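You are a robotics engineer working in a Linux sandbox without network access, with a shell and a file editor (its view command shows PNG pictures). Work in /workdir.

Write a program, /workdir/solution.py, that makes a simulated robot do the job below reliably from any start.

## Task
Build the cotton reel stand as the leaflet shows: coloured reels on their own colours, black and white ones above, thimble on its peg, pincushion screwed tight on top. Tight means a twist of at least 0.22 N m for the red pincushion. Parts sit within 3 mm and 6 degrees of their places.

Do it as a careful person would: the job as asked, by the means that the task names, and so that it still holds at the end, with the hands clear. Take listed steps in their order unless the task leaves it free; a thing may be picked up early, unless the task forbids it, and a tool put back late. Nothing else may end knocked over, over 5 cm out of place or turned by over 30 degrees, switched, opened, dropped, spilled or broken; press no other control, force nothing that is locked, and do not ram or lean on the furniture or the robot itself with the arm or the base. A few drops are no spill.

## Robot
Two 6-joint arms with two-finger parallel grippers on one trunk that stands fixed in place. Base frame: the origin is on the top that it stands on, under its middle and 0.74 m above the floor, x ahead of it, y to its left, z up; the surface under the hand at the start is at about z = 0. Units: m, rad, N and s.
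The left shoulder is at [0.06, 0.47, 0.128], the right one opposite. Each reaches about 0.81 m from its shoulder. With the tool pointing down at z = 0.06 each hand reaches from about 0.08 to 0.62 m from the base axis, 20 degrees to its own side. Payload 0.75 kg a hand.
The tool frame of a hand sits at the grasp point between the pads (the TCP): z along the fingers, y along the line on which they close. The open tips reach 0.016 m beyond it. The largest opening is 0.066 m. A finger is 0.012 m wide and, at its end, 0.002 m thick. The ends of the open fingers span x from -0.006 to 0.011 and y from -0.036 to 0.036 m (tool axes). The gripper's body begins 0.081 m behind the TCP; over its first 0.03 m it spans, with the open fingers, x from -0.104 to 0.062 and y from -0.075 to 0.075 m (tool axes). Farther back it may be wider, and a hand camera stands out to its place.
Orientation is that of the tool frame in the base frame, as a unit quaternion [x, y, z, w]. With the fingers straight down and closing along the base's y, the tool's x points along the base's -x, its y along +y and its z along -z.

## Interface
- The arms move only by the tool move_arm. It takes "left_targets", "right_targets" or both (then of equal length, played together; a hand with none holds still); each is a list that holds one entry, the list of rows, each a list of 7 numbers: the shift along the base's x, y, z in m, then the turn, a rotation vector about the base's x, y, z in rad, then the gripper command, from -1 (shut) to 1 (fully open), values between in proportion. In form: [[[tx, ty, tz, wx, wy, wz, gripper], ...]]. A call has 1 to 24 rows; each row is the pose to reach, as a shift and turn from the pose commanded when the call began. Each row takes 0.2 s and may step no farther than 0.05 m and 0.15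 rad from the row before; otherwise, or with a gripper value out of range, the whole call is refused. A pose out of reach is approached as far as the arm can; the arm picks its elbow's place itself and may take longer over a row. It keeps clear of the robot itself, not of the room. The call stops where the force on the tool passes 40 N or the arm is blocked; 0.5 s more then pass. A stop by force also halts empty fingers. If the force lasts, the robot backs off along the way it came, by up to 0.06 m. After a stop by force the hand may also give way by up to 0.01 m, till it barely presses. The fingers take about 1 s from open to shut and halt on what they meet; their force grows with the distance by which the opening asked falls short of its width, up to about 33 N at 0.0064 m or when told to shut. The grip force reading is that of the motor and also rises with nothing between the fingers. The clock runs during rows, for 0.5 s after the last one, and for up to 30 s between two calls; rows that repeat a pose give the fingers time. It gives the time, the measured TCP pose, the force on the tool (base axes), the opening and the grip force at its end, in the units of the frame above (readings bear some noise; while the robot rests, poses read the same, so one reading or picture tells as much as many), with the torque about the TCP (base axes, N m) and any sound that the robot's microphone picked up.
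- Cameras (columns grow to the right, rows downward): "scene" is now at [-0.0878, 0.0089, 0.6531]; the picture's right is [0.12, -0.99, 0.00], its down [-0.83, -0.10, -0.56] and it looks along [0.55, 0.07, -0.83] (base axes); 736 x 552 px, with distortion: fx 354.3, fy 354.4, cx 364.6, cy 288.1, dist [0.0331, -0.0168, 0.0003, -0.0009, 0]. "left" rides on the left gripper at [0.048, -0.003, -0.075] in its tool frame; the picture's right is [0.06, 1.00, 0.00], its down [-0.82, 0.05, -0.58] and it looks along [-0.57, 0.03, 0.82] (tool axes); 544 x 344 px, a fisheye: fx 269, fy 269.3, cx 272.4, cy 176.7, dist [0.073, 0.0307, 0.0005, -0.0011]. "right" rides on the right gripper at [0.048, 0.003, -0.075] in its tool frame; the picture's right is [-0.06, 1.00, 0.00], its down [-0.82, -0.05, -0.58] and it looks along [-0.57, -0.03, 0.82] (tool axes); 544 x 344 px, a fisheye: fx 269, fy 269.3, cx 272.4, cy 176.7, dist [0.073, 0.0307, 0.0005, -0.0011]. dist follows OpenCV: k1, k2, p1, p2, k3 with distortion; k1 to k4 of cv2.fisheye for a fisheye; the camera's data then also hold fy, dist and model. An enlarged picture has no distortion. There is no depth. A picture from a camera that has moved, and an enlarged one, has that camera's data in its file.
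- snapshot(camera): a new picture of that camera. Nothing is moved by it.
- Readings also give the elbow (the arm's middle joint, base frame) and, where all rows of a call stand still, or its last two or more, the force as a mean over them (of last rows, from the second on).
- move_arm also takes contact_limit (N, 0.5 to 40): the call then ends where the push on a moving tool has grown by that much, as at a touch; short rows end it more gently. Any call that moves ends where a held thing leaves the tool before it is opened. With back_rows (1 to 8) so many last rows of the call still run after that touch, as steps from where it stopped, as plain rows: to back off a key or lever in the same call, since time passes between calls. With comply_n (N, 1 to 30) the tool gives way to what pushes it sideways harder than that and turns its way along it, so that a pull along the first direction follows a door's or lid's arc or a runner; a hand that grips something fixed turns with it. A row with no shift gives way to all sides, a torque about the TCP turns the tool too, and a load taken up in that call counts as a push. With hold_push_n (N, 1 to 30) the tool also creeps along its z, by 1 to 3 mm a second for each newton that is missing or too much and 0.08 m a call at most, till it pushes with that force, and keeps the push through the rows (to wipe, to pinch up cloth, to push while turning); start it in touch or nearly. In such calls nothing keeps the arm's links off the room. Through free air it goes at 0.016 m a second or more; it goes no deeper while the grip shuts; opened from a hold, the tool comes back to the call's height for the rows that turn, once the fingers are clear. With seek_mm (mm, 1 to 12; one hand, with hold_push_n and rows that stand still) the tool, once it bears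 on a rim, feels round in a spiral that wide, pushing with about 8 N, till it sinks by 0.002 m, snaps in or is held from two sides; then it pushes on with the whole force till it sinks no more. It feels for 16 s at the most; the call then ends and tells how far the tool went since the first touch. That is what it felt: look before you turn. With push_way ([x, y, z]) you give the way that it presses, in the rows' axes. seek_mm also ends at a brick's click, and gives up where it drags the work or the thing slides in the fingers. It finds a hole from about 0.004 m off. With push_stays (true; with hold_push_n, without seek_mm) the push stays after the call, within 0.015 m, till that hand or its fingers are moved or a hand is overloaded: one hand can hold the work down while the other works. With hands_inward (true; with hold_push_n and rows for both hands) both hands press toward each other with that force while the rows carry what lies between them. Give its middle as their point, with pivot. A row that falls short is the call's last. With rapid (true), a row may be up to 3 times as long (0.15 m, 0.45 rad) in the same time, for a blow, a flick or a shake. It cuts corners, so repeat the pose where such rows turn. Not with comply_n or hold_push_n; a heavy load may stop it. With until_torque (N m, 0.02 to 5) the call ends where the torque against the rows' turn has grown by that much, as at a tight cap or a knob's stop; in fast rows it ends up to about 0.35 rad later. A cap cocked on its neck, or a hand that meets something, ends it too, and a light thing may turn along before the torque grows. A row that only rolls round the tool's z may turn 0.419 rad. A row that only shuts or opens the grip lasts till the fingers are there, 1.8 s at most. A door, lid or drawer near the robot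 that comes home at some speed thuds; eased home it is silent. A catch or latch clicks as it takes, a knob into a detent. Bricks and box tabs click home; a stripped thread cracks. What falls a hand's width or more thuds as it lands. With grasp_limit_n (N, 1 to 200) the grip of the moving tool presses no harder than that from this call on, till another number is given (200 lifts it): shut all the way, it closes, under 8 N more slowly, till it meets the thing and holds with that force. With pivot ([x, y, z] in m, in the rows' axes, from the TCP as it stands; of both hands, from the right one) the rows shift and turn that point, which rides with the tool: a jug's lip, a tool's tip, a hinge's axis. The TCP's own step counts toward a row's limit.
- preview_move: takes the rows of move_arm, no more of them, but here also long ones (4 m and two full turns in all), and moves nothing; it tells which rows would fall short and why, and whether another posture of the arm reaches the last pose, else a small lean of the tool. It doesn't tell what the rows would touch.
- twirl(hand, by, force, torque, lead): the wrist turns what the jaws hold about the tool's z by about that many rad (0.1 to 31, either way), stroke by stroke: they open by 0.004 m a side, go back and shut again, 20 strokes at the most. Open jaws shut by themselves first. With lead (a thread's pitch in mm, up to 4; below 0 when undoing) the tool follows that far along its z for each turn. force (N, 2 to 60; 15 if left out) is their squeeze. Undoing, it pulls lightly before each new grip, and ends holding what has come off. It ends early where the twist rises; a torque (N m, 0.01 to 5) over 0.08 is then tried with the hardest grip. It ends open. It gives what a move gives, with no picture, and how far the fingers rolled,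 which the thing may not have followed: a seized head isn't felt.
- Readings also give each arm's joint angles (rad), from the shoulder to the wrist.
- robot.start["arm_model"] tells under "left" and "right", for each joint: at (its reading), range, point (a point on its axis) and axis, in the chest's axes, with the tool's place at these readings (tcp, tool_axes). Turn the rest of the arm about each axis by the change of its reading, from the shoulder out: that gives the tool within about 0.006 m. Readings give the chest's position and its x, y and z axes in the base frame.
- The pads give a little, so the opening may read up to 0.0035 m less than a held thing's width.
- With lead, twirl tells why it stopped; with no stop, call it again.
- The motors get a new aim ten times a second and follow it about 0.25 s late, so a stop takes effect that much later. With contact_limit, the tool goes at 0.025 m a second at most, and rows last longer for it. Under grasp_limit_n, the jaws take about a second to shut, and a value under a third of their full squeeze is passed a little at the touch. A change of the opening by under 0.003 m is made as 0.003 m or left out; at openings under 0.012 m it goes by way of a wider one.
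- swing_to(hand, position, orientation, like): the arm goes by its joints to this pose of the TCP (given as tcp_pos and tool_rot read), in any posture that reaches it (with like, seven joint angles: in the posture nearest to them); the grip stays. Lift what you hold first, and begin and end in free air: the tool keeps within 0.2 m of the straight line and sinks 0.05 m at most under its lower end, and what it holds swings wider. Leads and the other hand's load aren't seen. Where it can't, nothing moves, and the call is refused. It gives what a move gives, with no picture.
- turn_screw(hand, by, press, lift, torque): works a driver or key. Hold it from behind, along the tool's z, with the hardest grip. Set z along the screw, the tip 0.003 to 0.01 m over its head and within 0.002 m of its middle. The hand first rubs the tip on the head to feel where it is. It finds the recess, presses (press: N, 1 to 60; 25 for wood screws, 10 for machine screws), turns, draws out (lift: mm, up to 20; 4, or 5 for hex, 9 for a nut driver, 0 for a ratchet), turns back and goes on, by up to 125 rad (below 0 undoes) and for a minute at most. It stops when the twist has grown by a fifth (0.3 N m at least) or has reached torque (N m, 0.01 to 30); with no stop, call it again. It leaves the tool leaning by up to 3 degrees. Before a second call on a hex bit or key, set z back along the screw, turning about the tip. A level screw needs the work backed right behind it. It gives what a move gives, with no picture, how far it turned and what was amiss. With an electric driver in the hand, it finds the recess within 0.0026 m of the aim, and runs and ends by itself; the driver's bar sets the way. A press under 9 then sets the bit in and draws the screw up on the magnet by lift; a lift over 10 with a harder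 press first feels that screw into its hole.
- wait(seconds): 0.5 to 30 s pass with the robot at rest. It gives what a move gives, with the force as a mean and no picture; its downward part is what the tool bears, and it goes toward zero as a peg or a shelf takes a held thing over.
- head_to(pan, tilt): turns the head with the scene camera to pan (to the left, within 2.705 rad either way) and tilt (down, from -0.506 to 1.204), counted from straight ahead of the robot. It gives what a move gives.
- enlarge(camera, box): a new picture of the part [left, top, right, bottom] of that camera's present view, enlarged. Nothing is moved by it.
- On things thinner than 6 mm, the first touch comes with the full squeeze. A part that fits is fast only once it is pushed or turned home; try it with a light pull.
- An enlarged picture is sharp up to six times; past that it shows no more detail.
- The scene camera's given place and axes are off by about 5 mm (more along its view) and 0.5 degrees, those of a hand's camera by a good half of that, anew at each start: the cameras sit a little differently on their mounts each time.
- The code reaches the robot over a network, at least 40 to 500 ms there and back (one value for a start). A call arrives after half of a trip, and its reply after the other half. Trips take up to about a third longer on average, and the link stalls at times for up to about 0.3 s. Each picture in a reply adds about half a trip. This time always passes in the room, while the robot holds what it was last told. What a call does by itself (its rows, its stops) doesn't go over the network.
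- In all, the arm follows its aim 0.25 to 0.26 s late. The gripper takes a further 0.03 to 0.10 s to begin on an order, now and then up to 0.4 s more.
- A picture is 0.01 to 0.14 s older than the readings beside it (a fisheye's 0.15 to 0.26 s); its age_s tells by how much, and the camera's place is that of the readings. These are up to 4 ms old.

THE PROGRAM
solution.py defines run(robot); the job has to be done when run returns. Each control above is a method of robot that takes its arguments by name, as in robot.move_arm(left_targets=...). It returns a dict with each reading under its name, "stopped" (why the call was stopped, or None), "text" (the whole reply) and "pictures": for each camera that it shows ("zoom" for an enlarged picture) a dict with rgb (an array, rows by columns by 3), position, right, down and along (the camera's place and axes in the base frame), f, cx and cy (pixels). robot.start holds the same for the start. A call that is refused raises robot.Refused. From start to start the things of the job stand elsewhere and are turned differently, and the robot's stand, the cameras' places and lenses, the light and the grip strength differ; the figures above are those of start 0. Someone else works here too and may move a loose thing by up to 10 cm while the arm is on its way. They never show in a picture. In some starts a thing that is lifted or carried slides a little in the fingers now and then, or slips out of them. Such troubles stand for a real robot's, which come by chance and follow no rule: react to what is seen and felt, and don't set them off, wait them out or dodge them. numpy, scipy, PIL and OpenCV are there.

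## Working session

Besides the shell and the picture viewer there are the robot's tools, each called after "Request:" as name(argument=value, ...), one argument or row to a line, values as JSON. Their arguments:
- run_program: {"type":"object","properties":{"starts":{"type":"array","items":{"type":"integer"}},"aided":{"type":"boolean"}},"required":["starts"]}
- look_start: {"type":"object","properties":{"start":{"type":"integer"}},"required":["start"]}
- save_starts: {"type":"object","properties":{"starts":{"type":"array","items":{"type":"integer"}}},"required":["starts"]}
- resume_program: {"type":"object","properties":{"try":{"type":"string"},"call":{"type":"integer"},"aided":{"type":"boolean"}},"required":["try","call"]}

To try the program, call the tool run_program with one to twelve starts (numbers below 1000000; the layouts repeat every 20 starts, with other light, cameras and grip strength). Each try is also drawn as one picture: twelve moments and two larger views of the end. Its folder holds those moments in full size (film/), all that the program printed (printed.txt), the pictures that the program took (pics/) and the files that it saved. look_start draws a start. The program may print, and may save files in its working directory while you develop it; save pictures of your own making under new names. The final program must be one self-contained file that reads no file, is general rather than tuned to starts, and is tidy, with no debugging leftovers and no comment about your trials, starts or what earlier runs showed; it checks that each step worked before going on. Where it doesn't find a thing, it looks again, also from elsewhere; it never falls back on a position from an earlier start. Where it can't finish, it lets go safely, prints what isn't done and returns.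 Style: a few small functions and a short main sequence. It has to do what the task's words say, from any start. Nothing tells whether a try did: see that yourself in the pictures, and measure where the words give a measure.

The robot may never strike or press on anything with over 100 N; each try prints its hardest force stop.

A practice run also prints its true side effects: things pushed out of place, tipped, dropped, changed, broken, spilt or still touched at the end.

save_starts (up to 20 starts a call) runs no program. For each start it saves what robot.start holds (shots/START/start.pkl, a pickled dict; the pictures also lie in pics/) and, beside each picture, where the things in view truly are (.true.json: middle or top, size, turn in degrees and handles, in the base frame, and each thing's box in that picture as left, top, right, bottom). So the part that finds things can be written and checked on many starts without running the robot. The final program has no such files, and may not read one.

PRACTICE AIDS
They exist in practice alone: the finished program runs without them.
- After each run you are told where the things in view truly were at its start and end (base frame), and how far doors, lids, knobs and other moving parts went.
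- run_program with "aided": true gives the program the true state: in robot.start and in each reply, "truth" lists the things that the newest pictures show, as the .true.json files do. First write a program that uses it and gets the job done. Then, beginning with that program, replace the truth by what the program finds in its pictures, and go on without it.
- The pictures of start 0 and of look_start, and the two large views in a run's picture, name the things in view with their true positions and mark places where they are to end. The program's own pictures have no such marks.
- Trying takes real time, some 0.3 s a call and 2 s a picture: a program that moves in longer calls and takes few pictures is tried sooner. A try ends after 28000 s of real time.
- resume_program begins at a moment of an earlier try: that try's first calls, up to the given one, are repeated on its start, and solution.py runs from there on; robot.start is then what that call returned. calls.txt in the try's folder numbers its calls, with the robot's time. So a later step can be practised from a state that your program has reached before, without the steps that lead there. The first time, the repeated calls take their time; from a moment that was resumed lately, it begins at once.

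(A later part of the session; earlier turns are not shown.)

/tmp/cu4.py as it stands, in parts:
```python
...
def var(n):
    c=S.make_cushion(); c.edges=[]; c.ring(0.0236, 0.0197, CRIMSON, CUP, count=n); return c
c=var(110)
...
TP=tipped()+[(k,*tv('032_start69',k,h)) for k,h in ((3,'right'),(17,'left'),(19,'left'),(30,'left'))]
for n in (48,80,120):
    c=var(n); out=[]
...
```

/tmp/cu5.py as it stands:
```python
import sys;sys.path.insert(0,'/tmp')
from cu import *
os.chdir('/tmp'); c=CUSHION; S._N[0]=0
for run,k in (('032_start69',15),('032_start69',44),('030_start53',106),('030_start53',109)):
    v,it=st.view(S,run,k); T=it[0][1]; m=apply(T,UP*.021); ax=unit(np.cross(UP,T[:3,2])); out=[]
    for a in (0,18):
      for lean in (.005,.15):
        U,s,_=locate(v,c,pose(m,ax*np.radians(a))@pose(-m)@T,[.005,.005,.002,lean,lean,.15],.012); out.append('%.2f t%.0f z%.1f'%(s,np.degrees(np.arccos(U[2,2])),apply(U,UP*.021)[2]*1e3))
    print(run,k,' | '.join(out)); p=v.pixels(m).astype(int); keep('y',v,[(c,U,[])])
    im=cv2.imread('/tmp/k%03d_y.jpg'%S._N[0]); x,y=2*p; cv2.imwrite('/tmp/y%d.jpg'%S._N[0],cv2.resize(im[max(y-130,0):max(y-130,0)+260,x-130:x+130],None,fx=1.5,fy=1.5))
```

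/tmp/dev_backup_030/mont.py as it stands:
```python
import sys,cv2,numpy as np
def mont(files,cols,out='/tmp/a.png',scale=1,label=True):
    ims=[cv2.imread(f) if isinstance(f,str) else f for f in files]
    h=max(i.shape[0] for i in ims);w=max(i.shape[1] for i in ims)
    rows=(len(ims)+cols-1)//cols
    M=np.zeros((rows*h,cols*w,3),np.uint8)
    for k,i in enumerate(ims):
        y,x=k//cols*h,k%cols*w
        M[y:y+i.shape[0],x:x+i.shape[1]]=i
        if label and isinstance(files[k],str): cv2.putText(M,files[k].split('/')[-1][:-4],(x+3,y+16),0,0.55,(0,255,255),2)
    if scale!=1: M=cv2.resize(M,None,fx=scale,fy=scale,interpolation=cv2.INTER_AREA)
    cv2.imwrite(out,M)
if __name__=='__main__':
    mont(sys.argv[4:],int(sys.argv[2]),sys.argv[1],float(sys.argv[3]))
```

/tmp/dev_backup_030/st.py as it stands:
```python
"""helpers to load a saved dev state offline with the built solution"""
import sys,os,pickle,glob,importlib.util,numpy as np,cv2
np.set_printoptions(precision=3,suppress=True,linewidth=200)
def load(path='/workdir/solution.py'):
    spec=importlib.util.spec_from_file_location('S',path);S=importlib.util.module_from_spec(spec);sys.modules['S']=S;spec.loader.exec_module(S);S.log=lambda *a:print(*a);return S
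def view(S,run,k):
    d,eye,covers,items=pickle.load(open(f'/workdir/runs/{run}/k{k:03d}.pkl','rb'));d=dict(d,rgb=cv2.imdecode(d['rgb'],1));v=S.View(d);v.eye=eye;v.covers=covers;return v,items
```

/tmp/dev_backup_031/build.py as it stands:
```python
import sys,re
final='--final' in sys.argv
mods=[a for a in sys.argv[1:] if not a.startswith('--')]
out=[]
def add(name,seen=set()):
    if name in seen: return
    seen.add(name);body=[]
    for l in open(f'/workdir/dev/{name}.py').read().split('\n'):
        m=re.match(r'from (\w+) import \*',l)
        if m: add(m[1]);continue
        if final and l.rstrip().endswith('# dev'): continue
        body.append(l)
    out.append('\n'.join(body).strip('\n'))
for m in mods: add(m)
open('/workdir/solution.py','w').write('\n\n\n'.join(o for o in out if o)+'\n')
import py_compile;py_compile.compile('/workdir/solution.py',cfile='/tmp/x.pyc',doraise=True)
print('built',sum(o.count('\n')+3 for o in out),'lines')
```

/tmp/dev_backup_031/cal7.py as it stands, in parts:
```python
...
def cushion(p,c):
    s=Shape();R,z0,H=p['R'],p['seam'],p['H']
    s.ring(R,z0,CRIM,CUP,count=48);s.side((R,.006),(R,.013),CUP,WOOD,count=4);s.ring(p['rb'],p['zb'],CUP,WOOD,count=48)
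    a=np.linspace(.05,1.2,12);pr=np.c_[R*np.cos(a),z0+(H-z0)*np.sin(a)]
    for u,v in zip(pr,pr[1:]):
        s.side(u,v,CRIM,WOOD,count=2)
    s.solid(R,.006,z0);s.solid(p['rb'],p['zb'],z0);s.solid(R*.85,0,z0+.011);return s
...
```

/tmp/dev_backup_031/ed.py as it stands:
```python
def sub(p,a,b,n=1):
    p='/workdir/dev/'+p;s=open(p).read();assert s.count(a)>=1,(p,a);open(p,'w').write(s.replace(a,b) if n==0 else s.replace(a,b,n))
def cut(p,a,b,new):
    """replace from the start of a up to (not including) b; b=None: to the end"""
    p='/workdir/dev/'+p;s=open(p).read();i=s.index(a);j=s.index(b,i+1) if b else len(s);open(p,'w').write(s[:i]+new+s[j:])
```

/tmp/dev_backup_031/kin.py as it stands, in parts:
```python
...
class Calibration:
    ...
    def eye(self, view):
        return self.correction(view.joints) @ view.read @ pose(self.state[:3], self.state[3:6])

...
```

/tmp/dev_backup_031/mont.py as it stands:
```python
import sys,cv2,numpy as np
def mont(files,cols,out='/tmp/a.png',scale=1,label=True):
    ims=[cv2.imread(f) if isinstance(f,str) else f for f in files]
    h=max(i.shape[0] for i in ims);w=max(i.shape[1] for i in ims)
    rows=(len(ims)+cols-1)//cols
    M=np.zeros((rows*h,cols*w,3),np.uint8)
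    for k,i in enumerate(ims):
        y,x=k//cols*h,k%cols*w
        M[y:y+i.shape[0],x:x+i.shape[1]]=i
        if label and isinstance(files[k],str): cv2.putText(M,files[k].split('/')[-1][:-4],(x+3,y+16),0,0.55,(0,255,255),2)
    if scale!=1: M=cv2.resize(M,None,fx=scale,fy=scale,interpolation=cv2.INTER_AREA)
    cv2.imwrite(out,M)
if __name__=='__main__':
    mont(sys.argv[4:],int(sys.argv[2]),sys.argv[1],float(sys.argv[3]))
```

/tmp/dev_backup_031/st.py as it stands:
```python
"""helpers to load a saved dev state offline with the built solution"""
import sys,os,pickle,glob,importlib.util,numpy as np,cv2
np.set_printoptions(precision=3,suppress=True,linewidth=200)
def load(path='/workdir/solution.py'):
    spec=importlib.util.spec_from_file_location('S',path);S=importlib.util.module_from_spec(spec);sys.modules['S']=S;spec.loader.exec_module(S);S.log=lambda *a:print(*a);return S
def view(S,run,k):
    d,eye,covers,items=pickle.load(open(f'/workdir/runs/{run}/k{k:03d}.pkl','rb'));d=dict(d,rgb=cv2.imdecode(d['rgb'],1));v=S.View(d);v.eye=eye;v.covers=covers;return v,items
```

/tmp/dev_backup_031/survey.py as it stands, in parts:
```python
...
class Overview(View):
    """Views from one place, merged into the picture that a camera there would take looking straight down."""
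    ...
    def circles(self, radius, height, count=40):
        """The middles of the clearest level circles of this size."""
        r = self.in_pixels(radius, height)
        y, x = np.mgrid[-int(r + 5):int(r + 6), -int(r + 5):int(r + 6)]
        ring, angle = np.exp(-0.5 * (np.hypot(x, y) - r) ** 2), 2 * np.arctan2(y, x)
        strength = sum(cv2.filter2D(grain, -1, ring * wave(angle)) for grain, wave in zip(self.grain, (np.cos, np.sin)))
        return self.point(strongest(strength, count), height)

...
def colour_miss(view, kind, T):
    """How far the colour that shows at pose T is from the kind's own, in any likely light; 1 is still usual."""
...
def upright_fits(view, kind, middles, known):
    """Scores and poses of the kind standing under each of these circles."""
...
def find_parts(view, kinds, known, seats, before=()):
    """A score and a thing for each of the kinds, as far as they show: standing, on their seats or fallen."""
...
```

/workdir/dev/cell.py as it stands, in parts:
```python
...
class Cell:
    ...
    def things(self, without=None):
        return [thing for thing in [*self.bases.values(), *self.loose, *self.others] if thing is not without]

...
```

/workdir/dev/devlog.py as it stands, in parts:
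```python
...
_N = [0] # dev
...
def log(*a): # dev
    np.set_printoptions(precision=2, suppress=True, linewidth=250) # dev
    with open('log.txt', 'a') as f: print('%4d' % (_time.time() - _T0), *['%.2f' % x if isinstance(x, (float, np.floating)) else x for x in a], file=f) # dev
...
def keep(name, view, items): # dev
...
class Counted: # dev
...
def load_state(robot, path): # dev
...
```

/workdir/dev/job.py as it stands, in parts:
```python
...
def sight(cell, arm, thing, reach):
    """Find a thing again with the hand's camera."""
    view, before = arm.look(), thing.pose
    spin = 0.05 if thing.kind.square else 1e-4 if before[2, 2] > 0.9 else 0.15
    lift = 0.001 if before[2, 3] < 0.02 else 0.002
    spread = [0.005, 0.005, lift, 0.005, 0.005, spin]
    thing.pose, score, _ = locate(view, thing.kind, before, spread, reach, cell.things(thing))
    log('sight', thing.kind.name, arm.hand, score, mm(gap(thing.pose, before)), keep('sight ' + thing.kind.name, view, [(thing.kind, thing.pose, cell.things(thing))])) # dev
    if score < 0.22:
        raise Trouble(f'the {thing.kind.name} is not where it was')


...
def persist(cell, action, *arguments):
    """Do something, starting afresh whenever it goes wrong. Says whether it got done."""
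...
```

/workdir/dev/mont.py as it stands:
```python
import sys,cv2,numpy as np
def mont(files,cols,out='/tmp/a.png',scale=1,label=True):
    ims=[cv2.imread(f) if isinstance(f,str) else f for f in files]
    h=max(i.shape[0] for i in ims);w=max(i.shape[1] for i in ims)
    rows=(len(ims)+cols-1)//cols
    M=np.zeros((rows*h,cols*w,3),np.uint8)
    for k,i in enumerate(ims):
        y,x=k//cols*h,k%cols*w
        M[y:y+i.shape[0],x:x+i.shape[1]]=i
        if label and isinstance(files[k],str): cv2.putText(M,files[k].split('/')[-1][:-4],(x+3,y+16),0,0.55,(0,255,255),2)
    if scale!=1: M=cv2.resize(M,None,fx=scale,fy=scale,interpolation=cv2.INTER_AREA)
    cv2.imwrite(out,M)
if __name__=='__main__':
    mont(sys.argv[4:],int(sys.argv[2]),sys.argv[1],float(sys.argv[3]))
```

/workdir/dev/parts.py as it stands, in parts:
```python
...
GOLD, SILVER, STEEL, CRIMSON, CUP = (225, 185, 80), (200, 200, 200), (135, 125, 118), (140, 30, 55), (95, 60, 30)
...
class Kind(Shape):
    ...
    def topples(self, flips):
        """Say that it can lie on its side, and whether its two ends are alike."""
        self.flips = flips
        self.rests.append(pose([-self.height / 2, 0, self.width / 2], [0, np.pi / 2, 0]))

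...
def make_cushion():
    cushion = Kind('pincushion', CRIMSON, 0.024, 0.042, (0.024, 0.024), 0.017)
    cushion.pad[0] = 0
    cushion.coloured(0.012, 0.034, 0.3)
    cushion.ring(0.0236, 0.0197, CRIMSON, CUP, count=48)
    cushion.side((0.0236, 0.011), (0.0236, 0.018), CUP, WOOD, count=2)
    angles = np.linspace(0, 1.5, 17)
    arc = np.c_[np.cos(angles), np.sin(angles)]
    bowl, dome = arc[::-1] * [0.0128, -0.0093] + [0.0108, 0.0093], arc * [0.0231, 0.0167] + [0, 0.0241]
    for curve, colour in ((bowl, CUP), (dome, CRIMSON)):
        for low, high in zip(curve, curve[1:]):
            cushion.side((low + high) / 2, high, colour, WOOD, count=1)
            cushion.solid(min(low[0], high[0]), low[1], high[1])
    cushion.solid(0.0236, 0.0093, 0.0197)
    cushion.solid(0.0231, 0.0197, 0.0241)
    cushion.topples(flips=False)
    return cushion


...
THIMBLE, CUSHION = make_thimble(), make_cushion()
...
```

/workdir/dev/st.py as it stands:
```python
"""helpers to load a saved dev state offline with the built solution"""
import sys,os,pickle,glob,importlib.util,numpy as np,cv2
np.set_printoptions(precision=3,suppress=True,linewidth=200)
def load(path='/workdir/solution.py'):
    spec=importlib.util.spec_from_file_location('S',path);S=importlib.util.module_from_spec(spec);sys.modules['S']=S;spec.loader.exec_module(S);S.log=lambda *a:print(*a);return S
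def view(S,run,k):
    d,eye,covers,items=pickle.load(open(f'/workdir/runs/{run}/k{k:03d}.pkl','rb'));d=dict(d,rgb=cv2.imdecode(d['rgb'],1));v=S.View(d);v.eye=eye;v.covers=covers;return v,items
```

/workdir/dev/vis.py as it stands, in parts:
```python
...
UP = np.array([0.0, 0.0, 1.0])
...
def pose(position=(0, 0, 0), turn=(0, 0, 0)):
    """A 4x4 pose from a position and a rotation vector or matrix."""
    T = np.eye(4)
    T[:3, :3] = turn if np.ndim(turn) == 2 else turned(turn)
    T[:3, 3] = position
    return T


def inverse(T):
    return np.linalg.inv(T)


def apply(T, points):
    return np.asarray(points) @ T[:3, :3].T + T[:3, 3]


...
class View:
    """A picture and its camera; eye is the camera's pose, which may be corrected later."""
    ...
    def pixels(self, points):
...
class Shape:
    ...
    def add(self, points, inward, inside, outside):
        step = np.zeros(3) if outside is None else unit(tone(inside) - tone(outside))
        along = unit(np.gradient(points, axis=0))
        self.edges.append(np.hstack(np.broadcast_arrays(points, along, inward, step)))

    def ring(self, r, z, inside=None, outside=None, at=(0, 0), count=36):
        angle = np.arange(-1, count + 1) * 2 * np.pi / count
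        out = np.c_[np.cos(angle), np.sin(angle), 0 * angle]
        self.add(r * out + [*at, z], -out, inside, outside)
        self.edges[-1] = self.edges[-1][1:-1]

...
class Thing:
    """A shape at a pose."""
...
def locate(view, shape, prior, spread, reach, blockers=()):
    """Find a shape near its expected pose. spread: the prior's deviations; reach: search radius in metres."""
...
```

View /tmp/m.jpg

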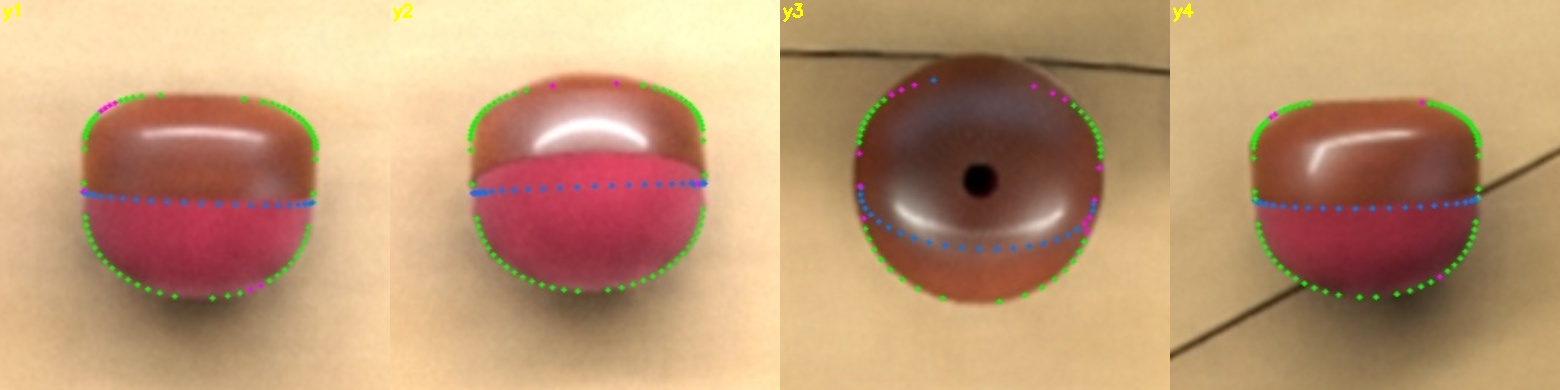

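```bash
cd /workdir/dev; python3 - <<'E'
from ed import *
sub('vis.py',"""    def ring(self, r, z, inside=None, outside=None, at=(0, 0), count=36):
""","""    def ring(self, r, z, inside=None, outside=None, at=(0, 0), count=36, slope=0):
        \"\"\"A level circle; slope is how steeply the surface rises from it on the inside.\"\"\"
""")
sub('vis.py',"self.add(r * out + [*at, z], -out, inside, outside)","self.add(r * out + [*at, z], slope * UP - out, inside, outside)")
sub('parts.py',"CRIMSON, CUP, count=48)","CRIMSON, CUP, count=64, slope=3)")
E
cd ..; python3 dev/build.py job; sed -i 's/CRIMSON, CUP, count=n)/CRIMSON, CUP, count=n,slope=3)/; s/(48,80,120)/(48,64,96)/' /tmp/cu4.py; python3 /tmp/cu4.py;  python3 /tmp/cu5.py; sed -i "s/^for n,c in .*/for n,c in [('now',CUSHION)]:/; /^for col in/d; /^print('tier'/d" /tmp/cu2.py; python3 /tmp/cu2.py
```

```text
built 1743 lines
032_start69 4 0.67 tilt 111 origin z 27.1 mid z 19.7
032_start69 15 0.72 tilt 110 origin z 27.4 mid z 20.1
032_start69 33 0.67 tilt 92 origin z 22.2 mid z 21.4
032_start69 44 0.62 tilt 92 origin z 21.9 mid z 21.2
030_start53 106 0.29 tilt 150 origin z 42.2 mid z 23.9
030_start53 108 0.45 tilt 101 origin z 29.3 mid z 25.3
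030_start53 109 0.72 tilt 111 origin z 26.9 mid z 19.4
48 89 0.58 p20 | 91 0.60 p28 | 94 0.55 p45 | 97 0.55 p54 | 105 0.54 p45 | 110 0.49 p71 | 111 0.56 p65 | 119 0.54 p61 | 3 0.48 p71 | 17 0.53 p64 | 19 0.55 p64 | 30 0.53 p59
   nominal 0.561 [-0.3 -0.3 -0.7] [0.5 0.4 1. ]
64 89 0.59 p20 | 91 0.63 p28 | 94 0.56 p45 | 97 0.54 p54 | 105 0.55 p45 | 110 0.48 p71 | 111 0.58 p65 | 119 0.54 p61 | 3 0.49 p71 | 17 0.53 p64 | 19 0.56 p64 | 30 0.52 p59
   nominal 0.568 [-0.3 -0.3 -0.8] [0.5 0.4 1. ]
96 89 0.61 p20 | 91 0.65 p28 | 94 0.55 p45 | 97 0.55 p54 | 105 0.55 p45 | 110 0.48 p71 | 111 0.59 p65 | 119 0.56 p61 | 3 0.49 p71 | 17 0.54 p64 | 19 0.56 p64 | 30 0.53 p59
   nominal 0.591 [-0.4 -0.3 -0.9] [0.5 0.4 0.9]
032_start69 15 0.36 t90 z23.0 | 0.71 t110 z18.5 | 0.65 t108 z21.2 | 0.70 t111 z21.1
032_start69 44 0.65 t90 z21.0 | 0.64 t92 z21.2 | 0.42 t108 z21.3 | 0.52 t107 z21.4
030_start53 106 0.33 t90 z23.8 | 0.33 t91 z23.7 | 0.33 t108 z23.4 | 0.33 t114 z22.1
030_start53 109 0.38 t90 z22.5 | 0.70 t110 z18.1 | 0.64 t108 z21.0 | 0.72 t111 z20.7
now table s 0.608 z -1.4+-1.3 top s 0.423 z -0.3+-0.3 held [-0.3 -0.3 -0.8]
```

```bash
cd /workdir/dev; python3 - <<'E'
from ed import *
sub('parts.py',"""    cushion.topples(flips=False)
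""","""    cushion.topples(flips=False)
    cushion.rests.append(pose(UP * 0.0215, [0, 1.92, 0]) @ pose(-UP * 0.021))
""")
sub('job.py',"""    spin = 0.05 if thing.kind.square else 1e-4 if before[2, 2] > 0.9 else 0.15
    lift = 0.001 if before[2, 3] < 0.02 else 0.002
    spread = [0.005, 0.005, lift, 0.005, 0.005, spin]
""","""    lying = before[2, 2] < 0.9
    spin = 0.05 if thing.kind.square else 0.15 if lying else 1e-4
    lift, lean = 0.001 if before[2, 3] < 0.02 else 0.002, 0.15 if lying and thing.kind is CUSHION else 0.005
    spread = [0.005, 0.005, lift, lean, lean, spin]
""")
E
cd ..; python3 dev/build.py job; cat dev/t_find.py
```

```text
built 1745 lines
import sys;sys.path.insert(0,'/workdir/dev')
from st import *
import re,time
S=load();os.makedirs('/tmp/tl',exist_ok=True);os.chdir('/tmp/tl')
class R: n=0
if 'a' in sys.argv:
  for s in (0,5):
    st,pics,_=pickle.load(open(f'/workdir/runs/007_start{s}/log.pkl','rb'))
    t=time.time();v=S.Overview([S.View(p) for p in pics[1:]]);print('map %.1fs'%(time.time()-t))
    T,sc,_=S.find_foot(v,S.FOOT);v.eye=S.flat(T,0)@S.inverse(T)@v.read;known=[S.Thing(S.FOOT,S.flat(T,0))]+S.find_leaflet(v)
    print(sc,len(known));f=S.find_parts(v,[x.kind for x in S.STEPS],known,[],[v]);S.keep('x',v,[(t.kind,t.pose,[]) for _,t in f])
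if 'b' in sys.argv:
    c=S.load_state(R(),'/workdir/runs/020_start12/state207.pkl')
    v0,_=view(S,'020_start12',57);v=S.Overview([S.View(v0.data)]);v.eye=v0.eye@S.inverse(v0.read)@v.read
    c.loose=[];t=time.time();f=S.find_parts(v,c.missing(),c.things(),c.next_seat(),[c.first_view]);print(time.time()-t,f[0][1].pose,S.keep('x',v,[(t.kind,t.pose,c.things()) for _,t in f]))
if 'c' in sys.argv:
  S.log=lambda *a:None
  for s,ks in ((12,(2,5,11)),(3,(3,10))):
    c=S.load_state(R(),f'/workdir/runs/020_start{s}/state00.pkl')
    for k in ks:
        h,_=view(S,f'020_start{s}',k);v=S.Overview([h]);row=[];t=time.time()
        for thing in c.loose[::2]:
            shown=h.shows(h.pixels(S.apply(thing.pose,[[0,0,0],[0,0,thing.kind.height]]))).all()
            f=S.find_parts(v,[thing.kind],c.things(thing),[])
            row.append('%s%s:%s'%(thing.kind.name[:3],'*' if shown else '','%.2f/%.0f'%(f[0][0],1e3*np.linalg.norm(f[0][1].pose[:3,3]-thing.pose[:3,3])) if f else '-'))
        print(s,k,'%.0fs'%(time.time()-t),*row,S.keep('x',v,[]),flush=True)
```

```bash
cd /workdir; cat > /tmp/a.py <<'E'
import sys;sys.path.insert(0,'/workdir/dev')
from st import *
S=load();os.chdir('/tmp');S.log=lambda *a:None
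class R: n=0
c=S.load_state(R(),'/workdir/runs/031_start69/state117.pkl')
def ov(run,k):
    v0,it=view(S,run,k);v=S.Overview([S.View(v0.data)]);v.eye=v0.eye@S.inverse(v0.read)@v.read; return v,it
for k in (5,34):
    v,_=ov('032_start69',k)
    f=S.find_parts(v,[S.CUSHION],c.things(),[],[c.first_tones]); T=f[0][1].pose
    print(k,'%.2f'%f[0][0],'tilt %.0f'%np.degrees(np.arccos(T[2,2])),S.apply(T,S.UP*.021),T[:3,2],S.colour_miss(v,S.CUSHION,T))
for k in (15,44):
    T=view(S,'032_start69',k)[1][0][1]; print('  later sight',S.apply(T,S.UP*.021),T[:3,2])
out=[]
for d in sorted(glob.glob('/workdir/runs/03[01]_*')):
    v,it=ov(d[-11:],1); T0=[T for n,T,_ in it if n=='pincushion']
    known=[S.Thing(S.FOOT,T) for n,T,_ in it if n=='foot']
    fits=sorted(S.upright_fits(v,S.CUSHION,v.circles(*S.CUSHION.face),known),key=lambda f:-f[0])
    out.append('%.2f/%.2f %s'%(fits[0][0],fits[1][0] if len(fits)>1 else 0,(1e3*(fits[0][1]-T0[0])[:2,3]).round(1) if T0 else None))
print(*out,sep='; ')
E
python3 /tmp/a.py; grep -h -m1 " found " runs/03[01]_*/log.txt | awk '{printf "%s ",$NF}'
```

```text
5 0.32 tilt 110 [0.157 0.039 0.021] [ 0.939  0.001 -0.343] 1.639216774626244
34 0.33 tilt 90 [0.16  0.041 0.024] [ 1.    -0.011 -0.005] 1.7273534177878018
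  later sight [0.156 0.039 0.023] [ 1.     0.002 -0.002]
  later sight [0.159 0.042 0.022] [ 1.    -0.011 -0.002]
0.53/0.14 [0.1 0. ]; 0.54/0.12 [ 0.2 -0. ]; 0.55/0.06 [-0.1  0. ]; 0.55/0.08 [-0.1  0. ]; 0.39/0.05 [-1.6  1. ]; 0.56/0.04 [-0.   0.2]; 0.60/0.12 [-0.  -0.1]; 0.54/0.06 [-0.  0.]; 0.51/0.49 [ 0.7 -0.3]; 0.52/0.07 [ 0.  -0.2]; 0.55/0.05 [-0.1 -0.1]; 0.54/0.08 [-0.1  0.1]; 0.52/0.05 [ 0.2 -0.1]; 0.52/0.08 [-0.  0.]; 0.60/0.06 [ 0. -0.]; 0.28/0.09 [-1.9  1.2]; 0.57/0.09 [-0.1  0.1]; 0.56/0.09 [0.1 0. ]; 0.52/0.10 [ 0. -0.]; 0.32/0.13 [-1.   0.6]
0.48 0.48 0.46 0.48 0.43 0.47 0.55 0.46 0.49 0.43 0.44 0.47 0.41 0.44 0.50 0.46 0.45 0.50 0.44 0.47 
```

```bash
cd /workdir; cat > /tmp/a.py <<'E'
import sys;sys.path.insert(0,'/workdir/dev')
from st import *
S=load();os.chdir('/tmp');S.log=lambda *a:None
def ov(run,k):
    v0,it=view(S,run,k);v=S.Overview([S.View(v0.data)]);v.eye=v0.eye@S.inverse(v0.read)@v.read; return v,it
for i,d in enumerate(('030_start51','031_start69','031_start77','031_start76')):
    v,it=ov(d,1); T0=[T for n,T,_ in it if n=='pincushion'][0]
    known=[S.Thing(S.FOOT,T) for n,T,_ in it if n=='foot']
    C=v.circles(*S.CUSHION.face)
    s,T=max(S.upright_fits(v,S.CUSHION,C,known),key=lambda f:f[0])
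    U,s2,_=S.locate(v,S.CUSHION,T,[.005,.005,.001,.003,.003,.1],.006)
    print(d,T0[:3,3],'%.2f'%s,'located %.2f'%s2,(U-T0)[:3,3]*1e3,'circle off',(C[np.argmin(np.linalg.norm(C[:,:2]-U[:2,3],axis=1))]-U[:3,3])*1e3,'miss',S.colour_miss(v,S.CUSHION,T))
    S._N[0]=0;S.keep('y',v,[(S.CUSHION,T,[])]);im=cv2.imread('/tmp/k001_y.jpg');x,y=v.pixels(S.apply(T,S.UP*.02)).astype(int)
    cv2.imwrite('/tmp/y%d.jpg'%(i+1),cv2.resize(im[y-55:y+55,x-55:x+55],None,fx=3,fy=3,interpolation=cv2.INTER_CUBIC))
E
python3 /tmp/a.py; python3 dev/mont.py /tmp/m.jpg 4 1 /tmp/y[1-4].jpg
```

```text
030_start51 [ 0.34  -0.309 -0.   ] 0.39 located 0.61 [-0.164 -0.108  0.088] circle off [-2.072  1.844 23.933] miss 0.7196251787599931
031_start69 [ 0.539 -0.416  0.   ] 0.28 located 0.62 [-0.059  0.01   0.124] circle off [-3.894  2.32  23.755] miss 0.7672122553956603
031_start77 [ 0.623 -0.332  0.   ] 0.32 located 0.59 [ 0.392 -0.18   0.002] circle off [-4.411  2.162 23.784] miss 0.7554992692903877
031_start76 [ 0.48  -0.308  0.   ] 0.52 located 0.64 [ 0.123 -0.074 -0.11 ] circle off [-3.595  1.755 24.051] miss 0.7855456337897574
```

View /tmp/m.jpg

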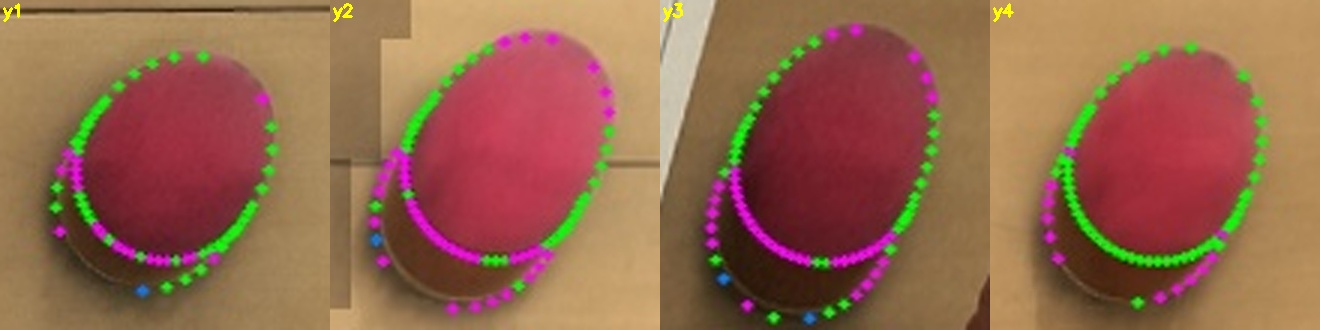

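```bash
cd /workdir; cat > /tmp/a.py <<'E'
import sys;sys.path.insert(0,'/workdir/dev')
from st import *
S=load();os.chdir('/tmp');S.log=lambda *a:None
def ov(run,k):
    v0,it=view(S,run,k);v=S.Overview([S.View(v0.data)]);v.eye=v0.eye@S.inverse(v0.read)@v.read; return v,it
R=[]
for d in sorted(glob.glob('/workdir/runs/0[23]*_*/k001_map.jpg')):
    d=d.split('/')[-2]
    if not os.path.exists(f'/workdir/runs/{d}/k001.pkl'): continue
    v,it=ov(d,1); T0=[T for n,T,_ in it if n=='pincushion']
    if not T0 or T0[0][2,3]>.01: continue
    known=[S.Thing(S.FOOT,T) for n,T,_ in it if n=='foot']
    R.append([max([f[0] for f in S.upright_fits(v,S.CUSHION,v.circles(r,h),known) if np.linalg.norm(f[1][:3,3]-T0[0][:3,3])<.005],default=0) for r,h in ((.024,.024),(.0236,.0197),(.024,.021),(.024,.022))])
R=np.array(R);print(len(R));print(np.sort(R,0)[:6],R.mean(0))
E
python3 /tmp/a.py
```

```text
45
[[0.285 0.443 0.442 0.371]
 [0.323 0.495 0.498 0.389]
 [0.371 0.501 0.5   0.506]
 [0.375 0.513 0.514 0.507]
 [0.389 0.515 0.515 0.511]
 [0.392 0.517 0.515 0.52 ]] [0.514 0.548 0.549 0.545]
```

```bash
cd /workdir/dev; python3 - <<'E'
from ed import *
sub('parts.py',"0.042, (0.024, 0.024), 0.017)","0.042, (0.024, 0.0205), 0.017)")
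E
cat > x_res.py <<'E'
from job import *
def run(robot):
    robot = Counted(robot)
    cell = load_state(robot, '/workdir/runs/031_start68/state10.pkl')
    for step in list(cell.steps): log(persist(cell, fit_part, step))
    log(persist(cell, screw_down))
    log(persist(cell, start_afresh))
E
cd ..; python3 dev/build.py x_res
```

```text
built 1753 lines
```

Request:
resume_program(
  try="031_start68",
  call=303,
)

```text
start 68: the program ran to its end; ended at 1462 s after 484 calls; force stops 0; side effects: none; picture: runs/033_start68/film.png
truly, at the start (base frame, m): reel stand foot middle [0.307, -0.082, 0.087], turned -91.0 degrees; red cotton reel middle [0.27, 0.239, 0.021], turned 101.0 degrees; orange cotton reel middle [0.302, -0.278, 0.021], turned -106.0 degrees; yellow cotton reel middle [0.093, 0.157, 0.021], turned 141.0 degrees; green cotton reel middle [0.02, 0.272, 0.021], turned 15.0 degrees; teal cotton reel middle [0.395, -0.239, 0.021], turned 23.0 degrees; blue cotton reel middle [0.095, 0.262, 0.021], turned -65.0 degrees; purple cotton reel middle [0.165, 0.258, 0.021], turned 23.0 degrees; pink cotton reel middle [0.352, 0.066, 0.021], turned -73.0 degrees; white cotton reel middle [0.194, -0.229, 0.021], turned 83.0 degrees; black cotton reel middle [0.09, 0.019, 0.021], turned 17.0 degrees; white cotton reel middle [0.144, 0.333, 0.021], turned 12.0 degrees; black cotton reel middle [0.187, 0.078, 0.021], turned -119.0 degrees; silver thimble middle [0.38, 0.146, 0.012], turned 136.0 degrees; long turned pillar middle [0.065, -0.223, 0.034], turned -133.0 degrees; round tier middle [0.251, -0.418, 0.02], turned 99.0 degrees
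truly, at the end (base frame, m): reel stand foot middle [0.308, -0.084, 0.087], turned -90.0 degrees; red cotton reel middle [0.253, -0.083, 0.043], turned 71.0 degrees; orange cotton reel middle [0.275, -0.136, 0.043], turned -85.0 degrees; yellow cotton reel middle [0.327, -0.158, 0.043], turned 111.0 degrees; green cotton reel middle [0.38, -0.136, 0.043], turned -42.0 degrees; teal cotton reel middle [0.402, -0.084, 0.043], turned 101.0 degrees; blue cotton reel middle [0.38, -0.032, 0.043], turned -52.0 degrees; purple cotton reel middle [0.327, -0.01, 0.043], turned 22.0 degrees; pink cotton reel middle [0.275, -0.031, 0.043], turned -62.0 degrees; white cotton reel middle [0.353, -0.058, 0.121], turned 88.0 degrees; black cotton reel middle [0.353, -0.109, 0.121], turned 131.0 degrees; white cotton reel middle [0.301, -0.11, 0.121], turned 177.0 degrees; black cotton reel middle [0.301, -0.057, 0.121], turned 158.0 degrees; silver thimble middle [0.207, -0.084, 0.034], turned 107.0 degrees; long turned pillar middle [0.327, -0.083, 0.056], turned -157.0 degrees; round tier middle [0.327, -0.083, 0.11], turned -179.0 degrees
Setback: the black reel is held askew.
Setback: the left arm was stopped: stopped in row 16 (left hand): the held thing left the tool; the commanded pose is now the measured one.
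Setback: the left arm was stopped: stopped in row 9 (left hand): the held thing left the tool; the commanded pose is now the measured one.
Setback: the left arm was stopped: stopped in row 7 (left hand): the held thing left the tool; the commanded pose is now the measured one.
```

```bash
cd /workdir; cut -c1-120 runs/033_start68/log.txt | grep -v "watch\|stroke\|creep\|on seat" | head -120
```

```text
 375 == step 10 call 0
 375 pick tier right 10
 378 sight tier right 0.58 [ 0.1 -2.1  0.1 -0.1 -0.1  0.2] k001
 382   at [-0.8 -0.1 -0.8 -0.1  0.2  0.3] width 26.00 22.70
 392   load 0.60 0.60 [-0.3  1.   0.5  0.7  0.1 -0.3] w 26.00 
 392   stand 0.63 [ 1.7 -0.7 -0.5  0.  -0.   0.5] k003
 396   over [-0.4 -0.5  5.2  0.1  0.2  0.1]
 401   down [ 0.3  1.3 21.9  2.2 -1.2 -0.2] [-0.7 -1.9 25.7]
 410   load 0.60 0.60 [-0.4 -0.4  0.2  0.4  0.9  0.3] w 26.00 
 410   stand 0.61 [ 1.7 -0.7 -0.5  0.  -0.   0.4] k005
 415   over [-0.1 -0.2  4.8  0.2  0.1  0.1]
 420   down [ 0.9  0.9 21.7  1.9 -1.3  0.1] [-1.8 -4.2 24.6]
 430   load 0.60 0.60 [ 0.1  0.2 -0.4  0.2  0.4  0.3] w 26.00 
 430   stand 0.58 [ 1.7 -0.6 -0.5  0.  -0.   0.4] k007
 434   over [ 0.4  0.2  3.6  0.2 -0.3 -0. ]
 440   down [ 1.4  1.6 21.9  2.2 -1.2 -0.4] [-1.4 -2.1 26. ]
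 449   load 0.60 0.60 [ 0.5 -0.   0.1  0.2  0.5  0.2] w 26.00 
 450   stand 0.63 [ 1.7 -0.7 -0.5  0.  -0.   0.4] k009
 454   over [ 0.6 -0.1  4.1  0.2 -0.   0.4]
 460   down [ 1.7  0.3 21.8  2.1 -1.3 -0.3] [-3.1 -4.7 24.2]
 472   load 0.62 0.62 [ 0.4  0.3  0.   0.  -0.   0.2] w 26.00 
 472   stand 0.65 [ 1.5 -0.8 -0.5  0.  -0.   0.5] k011
 476   over [0.  0.3 3.9 0.1 0.1 0.2]
 482   down [-1.3 -0.2  1.2 -0.2 -0.2 -0. ] [-0.9 -1.1  0.3]
 489   down [-2.3  0.4  2.4 -0.1 -0.1 -0.3] [-0.5  1.6  1.7]
 498   down [-2.6  0.9  5.6  0.2  0.1 -0. ] [-1.7 -1.4  8.7]
 506   down [-2.6  1.1  2.5  0.1  0.1 -0.1] [-2.4  0.2  4.2]
 510   load 0.57 0.65 [ 0.4 -0.6 -0.1  0.6 -0.1  0.2] w 26.00 
 510   seat [-2.   0.7  1.4  0.2 -0.5 -0.5]
 529   check 0.60 [-4.   1.1  1.   0.1 -0.4  0.6] open 51.00 k012
 529 True
 529 == step 11 call 54
 529 pick short pillar right 20
 532 sight short pillar right 0.63 [-0.2 -1.1 -0.1 -0.1 -0.1 -0. ] k013
 536   at [-0.1  0.8 -0.3  0.  -0.2  0. ] width 24.40 22.60
 548   load 0.14 0.66 [ 3.6  1.3 13.3  0.9 -4.  -0.3] w 24.40 k015
 554   load 0.62 0.62 [ 0.4 -0.5  0.1 -0.1  0.1  0. ] w 24.40 
 554   stand 0.55 [ 1.1 -0.5 -0.1 -0.   0.   0.1] k017
 558   over [ 0.4 -0.   5.3  0.3 -0.3 -0.1]
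 560   down [-0.1 -0.1  1.3 -0.1  0.3 -0.3] [0.3 1.5 2.2]
 567   down [-1.9  1.   2.6  0.2  0.2  0. ] [-0.9  0.9  1.9]
 575   down [-2.3  1.7  3.   0.3  0.2  0. ] [-0.4  1.8  2.2]
 585   load 0.54 0.62 [ 0.2 -0.3 -0.3  0.6 -0.2 -0.2] w 24.40 
 585   seat [-1.9  1.7  0.3  0.1 -0.5  0.1]
 599   check 0.47 [-2.2  1.6  0.5 -0.2 -0.4 -0. ] open 51.00 k018
 599 True
 599 == step 12 call 79
 599 pick black reel right 20
 602 sight black reel right 0.58 [-2.   2.3 -1.   0.  -0.1  0. ] k019
 606   at [-0.6  0.4 -2.3 -0.   0.   0.1] width 30.40 22.10
 619   load 0.61 0.61 [ 1.5  1.2 -0.4  0.5 -0.1 -0.2] w 29.30 
 620   stand 0.58 [-1.  -1.5 -0.1  0.  -0.  -0.4] k021
 622   over [ 0.1 -0.1  3.9  0.   0.   0. ]
 627   down [ 0.3  3.4  9.1  1.2 -0.1 -0.9] [ 1.6  1.5 13.3]
 637   down [-2.1  6.3  8.   1.5 -0.2 -0.3] [ 0.   2.8 11.1]
 649   load 0.02 0.35 [-10.6  -0.4 -15.5  -2.6  17.9   1.4] w 26.80 k022
 649   seat [ -2.9   9.5  13.7 -16.8  -1.5  -0.5]
 664 TROUBLE Trouble('the black reel is held askew') call 98
 664 == step 112 call 98
 682 survey foot [0.55, 0.55] [ 0. -0. -0. -0.  0.  0.]
 683 found whi 0.59 bla 0.61 whi 0.57 was 0.62 pin 0.61
 683 survey 5 missing [] k023
 699   load 0.40 0.48 [ 0.1 -0.1 -0.6  0.   0.2 -0. ] w 26.70 k024
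 730   over [-3.2  0.5  0.7 -0.3 -1.1  0.2]
 739   put down [-2.2  1.1  5.2  0.2 -0.1 -0.3]
 753    miss [12.6 -3.9 -4.5 -0.5  0.  -1.4]
 754   check 0.27 [5.8 0.5 0.1 0.3 0.2 2.2] open 56.00 k025
 769 survey foot [0.56, 0.56] [ 0.4 -1.7 -0.  -0.  -0.   0.7]
 777 found bla 0.61 whi 0.59 bla(FALLEN 16) 0.37 whi 0.57 was 0.62 pin 0.61
 777 survey 6 missing [] k026
 777 == step 12 call 142
 777 pick black reel left 36
 787 sight black reel left 0.65 [-1.4  0.5 -1.5 -0.   0.   0. ] k027
 791   at [-0.5 -0.1 -0.2 -0.   0.2 -0. ] width 30.40 23.50
 804   load 0.66 0.66 [-1.1 -0.2  0.3  0.2 -0.2 -0.2] w 29.80 
 805   stand 0.00 [0. 0. 0. 0. 0. 0.] k029
 807   over [0.  0.1 1.2 0.3 0.2 0.3]
 813   down [ 0.  -0.7  8.1 -0.8 -0.3 -0.2] [  5.2 -10.7   2.4]
 824   down [ 1.3 -1.2 10.4 -1.2 -0.8 -0. ] [ 1.6 -4.1  3.7]
 832    miss [-1.4  0.9 13.6 -1.  -0.5 -0.1]
 835   load 0.60 0.60 [-0.7  0.2 -0.6 -0.6 -3.2  0.4] w 29.40 
 835   stand 0.00 [0. 0. 0. 0. 0. 0.] k031
 838   over [ 0.4  0.4  0.8  0.4  0.1 -0.2]
 843   down [ 0.5  0.3 -2.8  0.6  0.1  0.1] [  5.9 -11.    1.8]
 846   down [ 0.8 -0.6  2.2  0.1 -0.  -0.1] [ 3.4 -8.1  2.1]
 850   load 0.00 0.17 [-11.1   0.1  -2.3   0.4  12.7  -0.4] w 29.40 k032
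 850   seat [ 0.8 -0.6  1.2  0.1 -0.  -0.1]
 864   check 0.44 [ 0.2 -0.3 -0.2  0.   0.  -0. ] open 56.00 k033
 864 True
 864 == step 13 call 172
 864 pick white reel right 10
 870 sight white reel right 0.53 [-0.5 -0.5 -0.6 -0.1 -0.   0. ] k034
 874   at [ 0.  -0.8 -0.9  0.1  0.1  0.1] width 30.40 22.30
 884   load 0.66 0.66 [-0.8  1.1  2.3  1.   0.3 -0.2] w 30.40 
 884   stand 0.65 [-2.2  1.7  0.3  0.  -0.   3. ] k036
 887   over [-0.2 -0.1  4.  -0.  -0.1  0.1]
 890   down [ 0.6  0.3  2.1  0.5  0.  -0.1] [-0.1  1.2  2.3]
 897   down [-0.1  0.4  2.3  0.5  0.2  0.1] [0.2 1.6 1.7]
 898   load 0.64 0.64 [-0.2 -0.1 -0.3  0.  -0.2 -0. ] w 30.40 
 898   seat [0.1 0.5 1.6 0.6 0.1 0.1]
 902   check 0.65 [ 0.2  0.5  0.6 -0.1 -0.2  0. ] open 56.00 k037
 902 True
 902 == step 14 call 193
 902 pick black reel left 44
 910 sight black reel left 0.43 [ 1.4  1.9 -0.4  0.   0.   0.7] k038
 914   at [-0.9 -1.4  0.4 -0.1  0.1  0.1] width 29.30 23.00
 932   load 0.32 0.50 [-4.3  0.1  5.2  0.  -0.5 -0. ] w 29.30 k040
 942   load 0.49 0.57 [ 0.5 -0.1  0.   0.  -0.  -0. ] w 29.30 
 942   stand 0.54 [-0.8 -0.3  0.   0.  -0.   0.3] k042
 947   over [-0.5 -0.   4.3 -0.2  0.  -0.2]
 955   down [ 0.8 -0.2  1.7 -0.3 -0.1 -0.2] [ 1.  -0.9  2.8]
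 966   down [ 1.4 -0.3  1.9 -0.3 -0.2  0.3] [0.2 0.2 3.8]
 971   load 0.50 0.58 [-0.2 -0.   0.1 -0.   0.   0. ] w 29.30 
 971   seat [ 1.5 -0.5  1.1 -0.3 -0.2  0.3]
 990   check 0.66 [ 1.4 -1.4  0.6 -0.2 -0.2  0. ] open 56.00 k043
 990 True
 990 == step 15 call 218
1005 pick white reel left 28
1015 sight white reel left 0.59 [ 1.7  2.  -0.1  0.  -0.1 -0. ] k044
1019   at [-0.2  0.2 -0.2  0.2  0.1  0.4] width 29.30 22.00
```

```bash
cd /workdir; cut -c1-130 runs/033_start68/log.txt | grep -v "watch\|stroke\|creep\|on seat\|sight pincushion r" | sed -n 121,200p | grep -v "  at \| over \|== step\|survey foot"| head -60; cd runs/033_start68; python3 ../../dev/mont.py /tmp/m.jpg 3 0.5 k021*.jpg k022*.jpg k024*.jpg k025*.jpg k029*.jpg k032*.jpg
```

```text
1024 STOP 227 move_arm stopped in row 16 (left hand): the held thing left the tool; the commanded pose is now the measured one
1024 TROUBLE Trouble('the left arm was stopped: stopped in row 16 (left hand): the held thing left the tool; the commanded pose is
1026   pin False [-0.6  2.7 -4.5  0.8  0.5  0.2]
1046 found whi(FALLEN 16) 0.54 was 0.62 pin 0.61
1046 survey 3 missing [] k045
1060 pick white reel left 44
1076 sight white reel left 0.47 [ 1.6  1.4 -0.1  0.  -0.   1.7] k046
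1082  route 23 1
1092 STOP 255 move_arm stopped in row 9 (left hand): the held thing left the tool; the commanded pose is now the measured one
1092 TEXT 255 ['heard: thud']
1092 TROUBLE Trouble('the left arm was stopped: stopped in row 9 (left hand): the held thing left the tool; the commanded pose is 
1094   pin False [  1.1   1.3 -12.3   1.2  -0.    0.2]
1107 found whi 0.56 was 0.62 pin 0.61
1107 survey 3 missing [] k047
1122 pick white reel right -36
1132 sight white reel right 0.50 [-1.2 -1.1 -0.7 -0.  -0.1 -0. ] k048
1143   load 0.60 0.60 [-1.6  1.   2.1  0.8 -0.5  0.6] w 29.30 
1147   put down [-0.6 -0.2 -1.7 -0.   0.3  0.1]
1150   check 0.63 [-0.5 -1.1 -3.2  0.1 -0.1 -0. ] open 56.00 k049
1150 pick white reel right 20
1154 sight white reel right 0.59 [ 0.8  0.6 -0.4 -0.  -0.1 -0. ] k050
1166   load 0.61 0.61 [-1.6  1.   2.3  0.8 -0.3 -0.3] w 30.40 
1166   stand 0.46 [-0.7  0.4  0.1 -0.  -0.  -1.1] k052
1179   down [ 0.2  0.1  0.2 -0.2  0.2 -0.2] [0.  1.  2.8]
1190   down [ 0.9  1.   2.   0.   0.  -0. ] [1.1 0.2 6.3]
1191   load 0.64 0.64 [-0.   0.1  0.4 -0.  -0.1  0. ] w 30.40 
1191   seat [ 0.9  1.2  0.6  0.1 -0.  -0. ]
1199   check 0.69 [ 0.9  1.4  0.3 -0.1 -0.5 -0. ] open 56.00 k053
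1199 True
1200 pick washer left 28
1205 sight washer left 0.52 [ 2.5 -1.2  0.7 -0.  -0.   0. ] k054
1210 STOP 316 move_arm stopped in row 7 (left hand): the held thing left the tool; the commanded pose is now the measured one
1210 TROUBLE Trouble('the left arm was stopped: stopped in row 7 (left hand): the held thing left the tool; the commanded pose is 
1212   pin False [-2.4  0.3 -7.9  0.4  0.9 -0.3]
1224 found was 0.62 pin 0.61
1224 survey 2 missing [] k055
1224 pick washer left 28
1228 sight washer left 0.53 [ 2.7 -1.   0.7 -0.  -0.  -0. ] k056
1244   load 0.53 0.61 [ 1.6 -0.1 -1.5 -0.1 -0.9  0. ] w 31.60 
1245   stand 0.50 [-0.9  0.2 -0.2  0.  -0.1 -0.1] k058
1248    miss [ 1.6 -0.2 -8.   0.4  0.3  0.1]
1267   down [-0.1 -0.7  0.5 -0.   0.1  0.1] [  4.9 -10.3   4.5]
1271   load 0.45 0.53 [ 0.2  0.1  0.1  0.2  0.1 -0.1] w 31.60 
1271   seat [-0.1 -0.5 -0.7 -0.1  0.3  0.1]
1293   check 0.43 [-0.6  0.4 -0.3  0.  -0.  -0. ] open 58.00 k059
1293 True
1293 pick pincushion right 20
1314   load 0.55 0.63 [-0.5  1.   0.4  0.8  0.2 -0.3] w 46.90 
1315   stand 0.34 [ 0.   0.5  0.2 -0.  -0.1  0.2] k062
1327   down [ 1.4  2.6  6.7  0.7 -0.1 -0.2] [ 1.6  2.1 10.8]
1340   load 0.47 0.60 [ 1.6  0.  -0.9 -0.1  7.1  0. ] w 46.90 
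1347   load 0.59 0.59 [-0.1  0.3  0.3 -0.   0.   0. ] w 46.90 
1347   stand 0.31 [-1.   0.4 -0.  -0.  -0.1 -0.1] k065
1357   down [-0.7  0.5  0.8  0.3 -0.2  0.1] [-0.8 -1.5  6.3]
1359   load 0.60 0.60 [-0.1  0.1 -0.4  0.3 -0.  -0.2] w 46.90 
1359   seat [-0.8  0.4  0.2  0.1 -0.5  0.1]
1402   check 0.53 [-0.8  0.9  0.1 -0.1  0.  -0. ] open 66.00 k066
```

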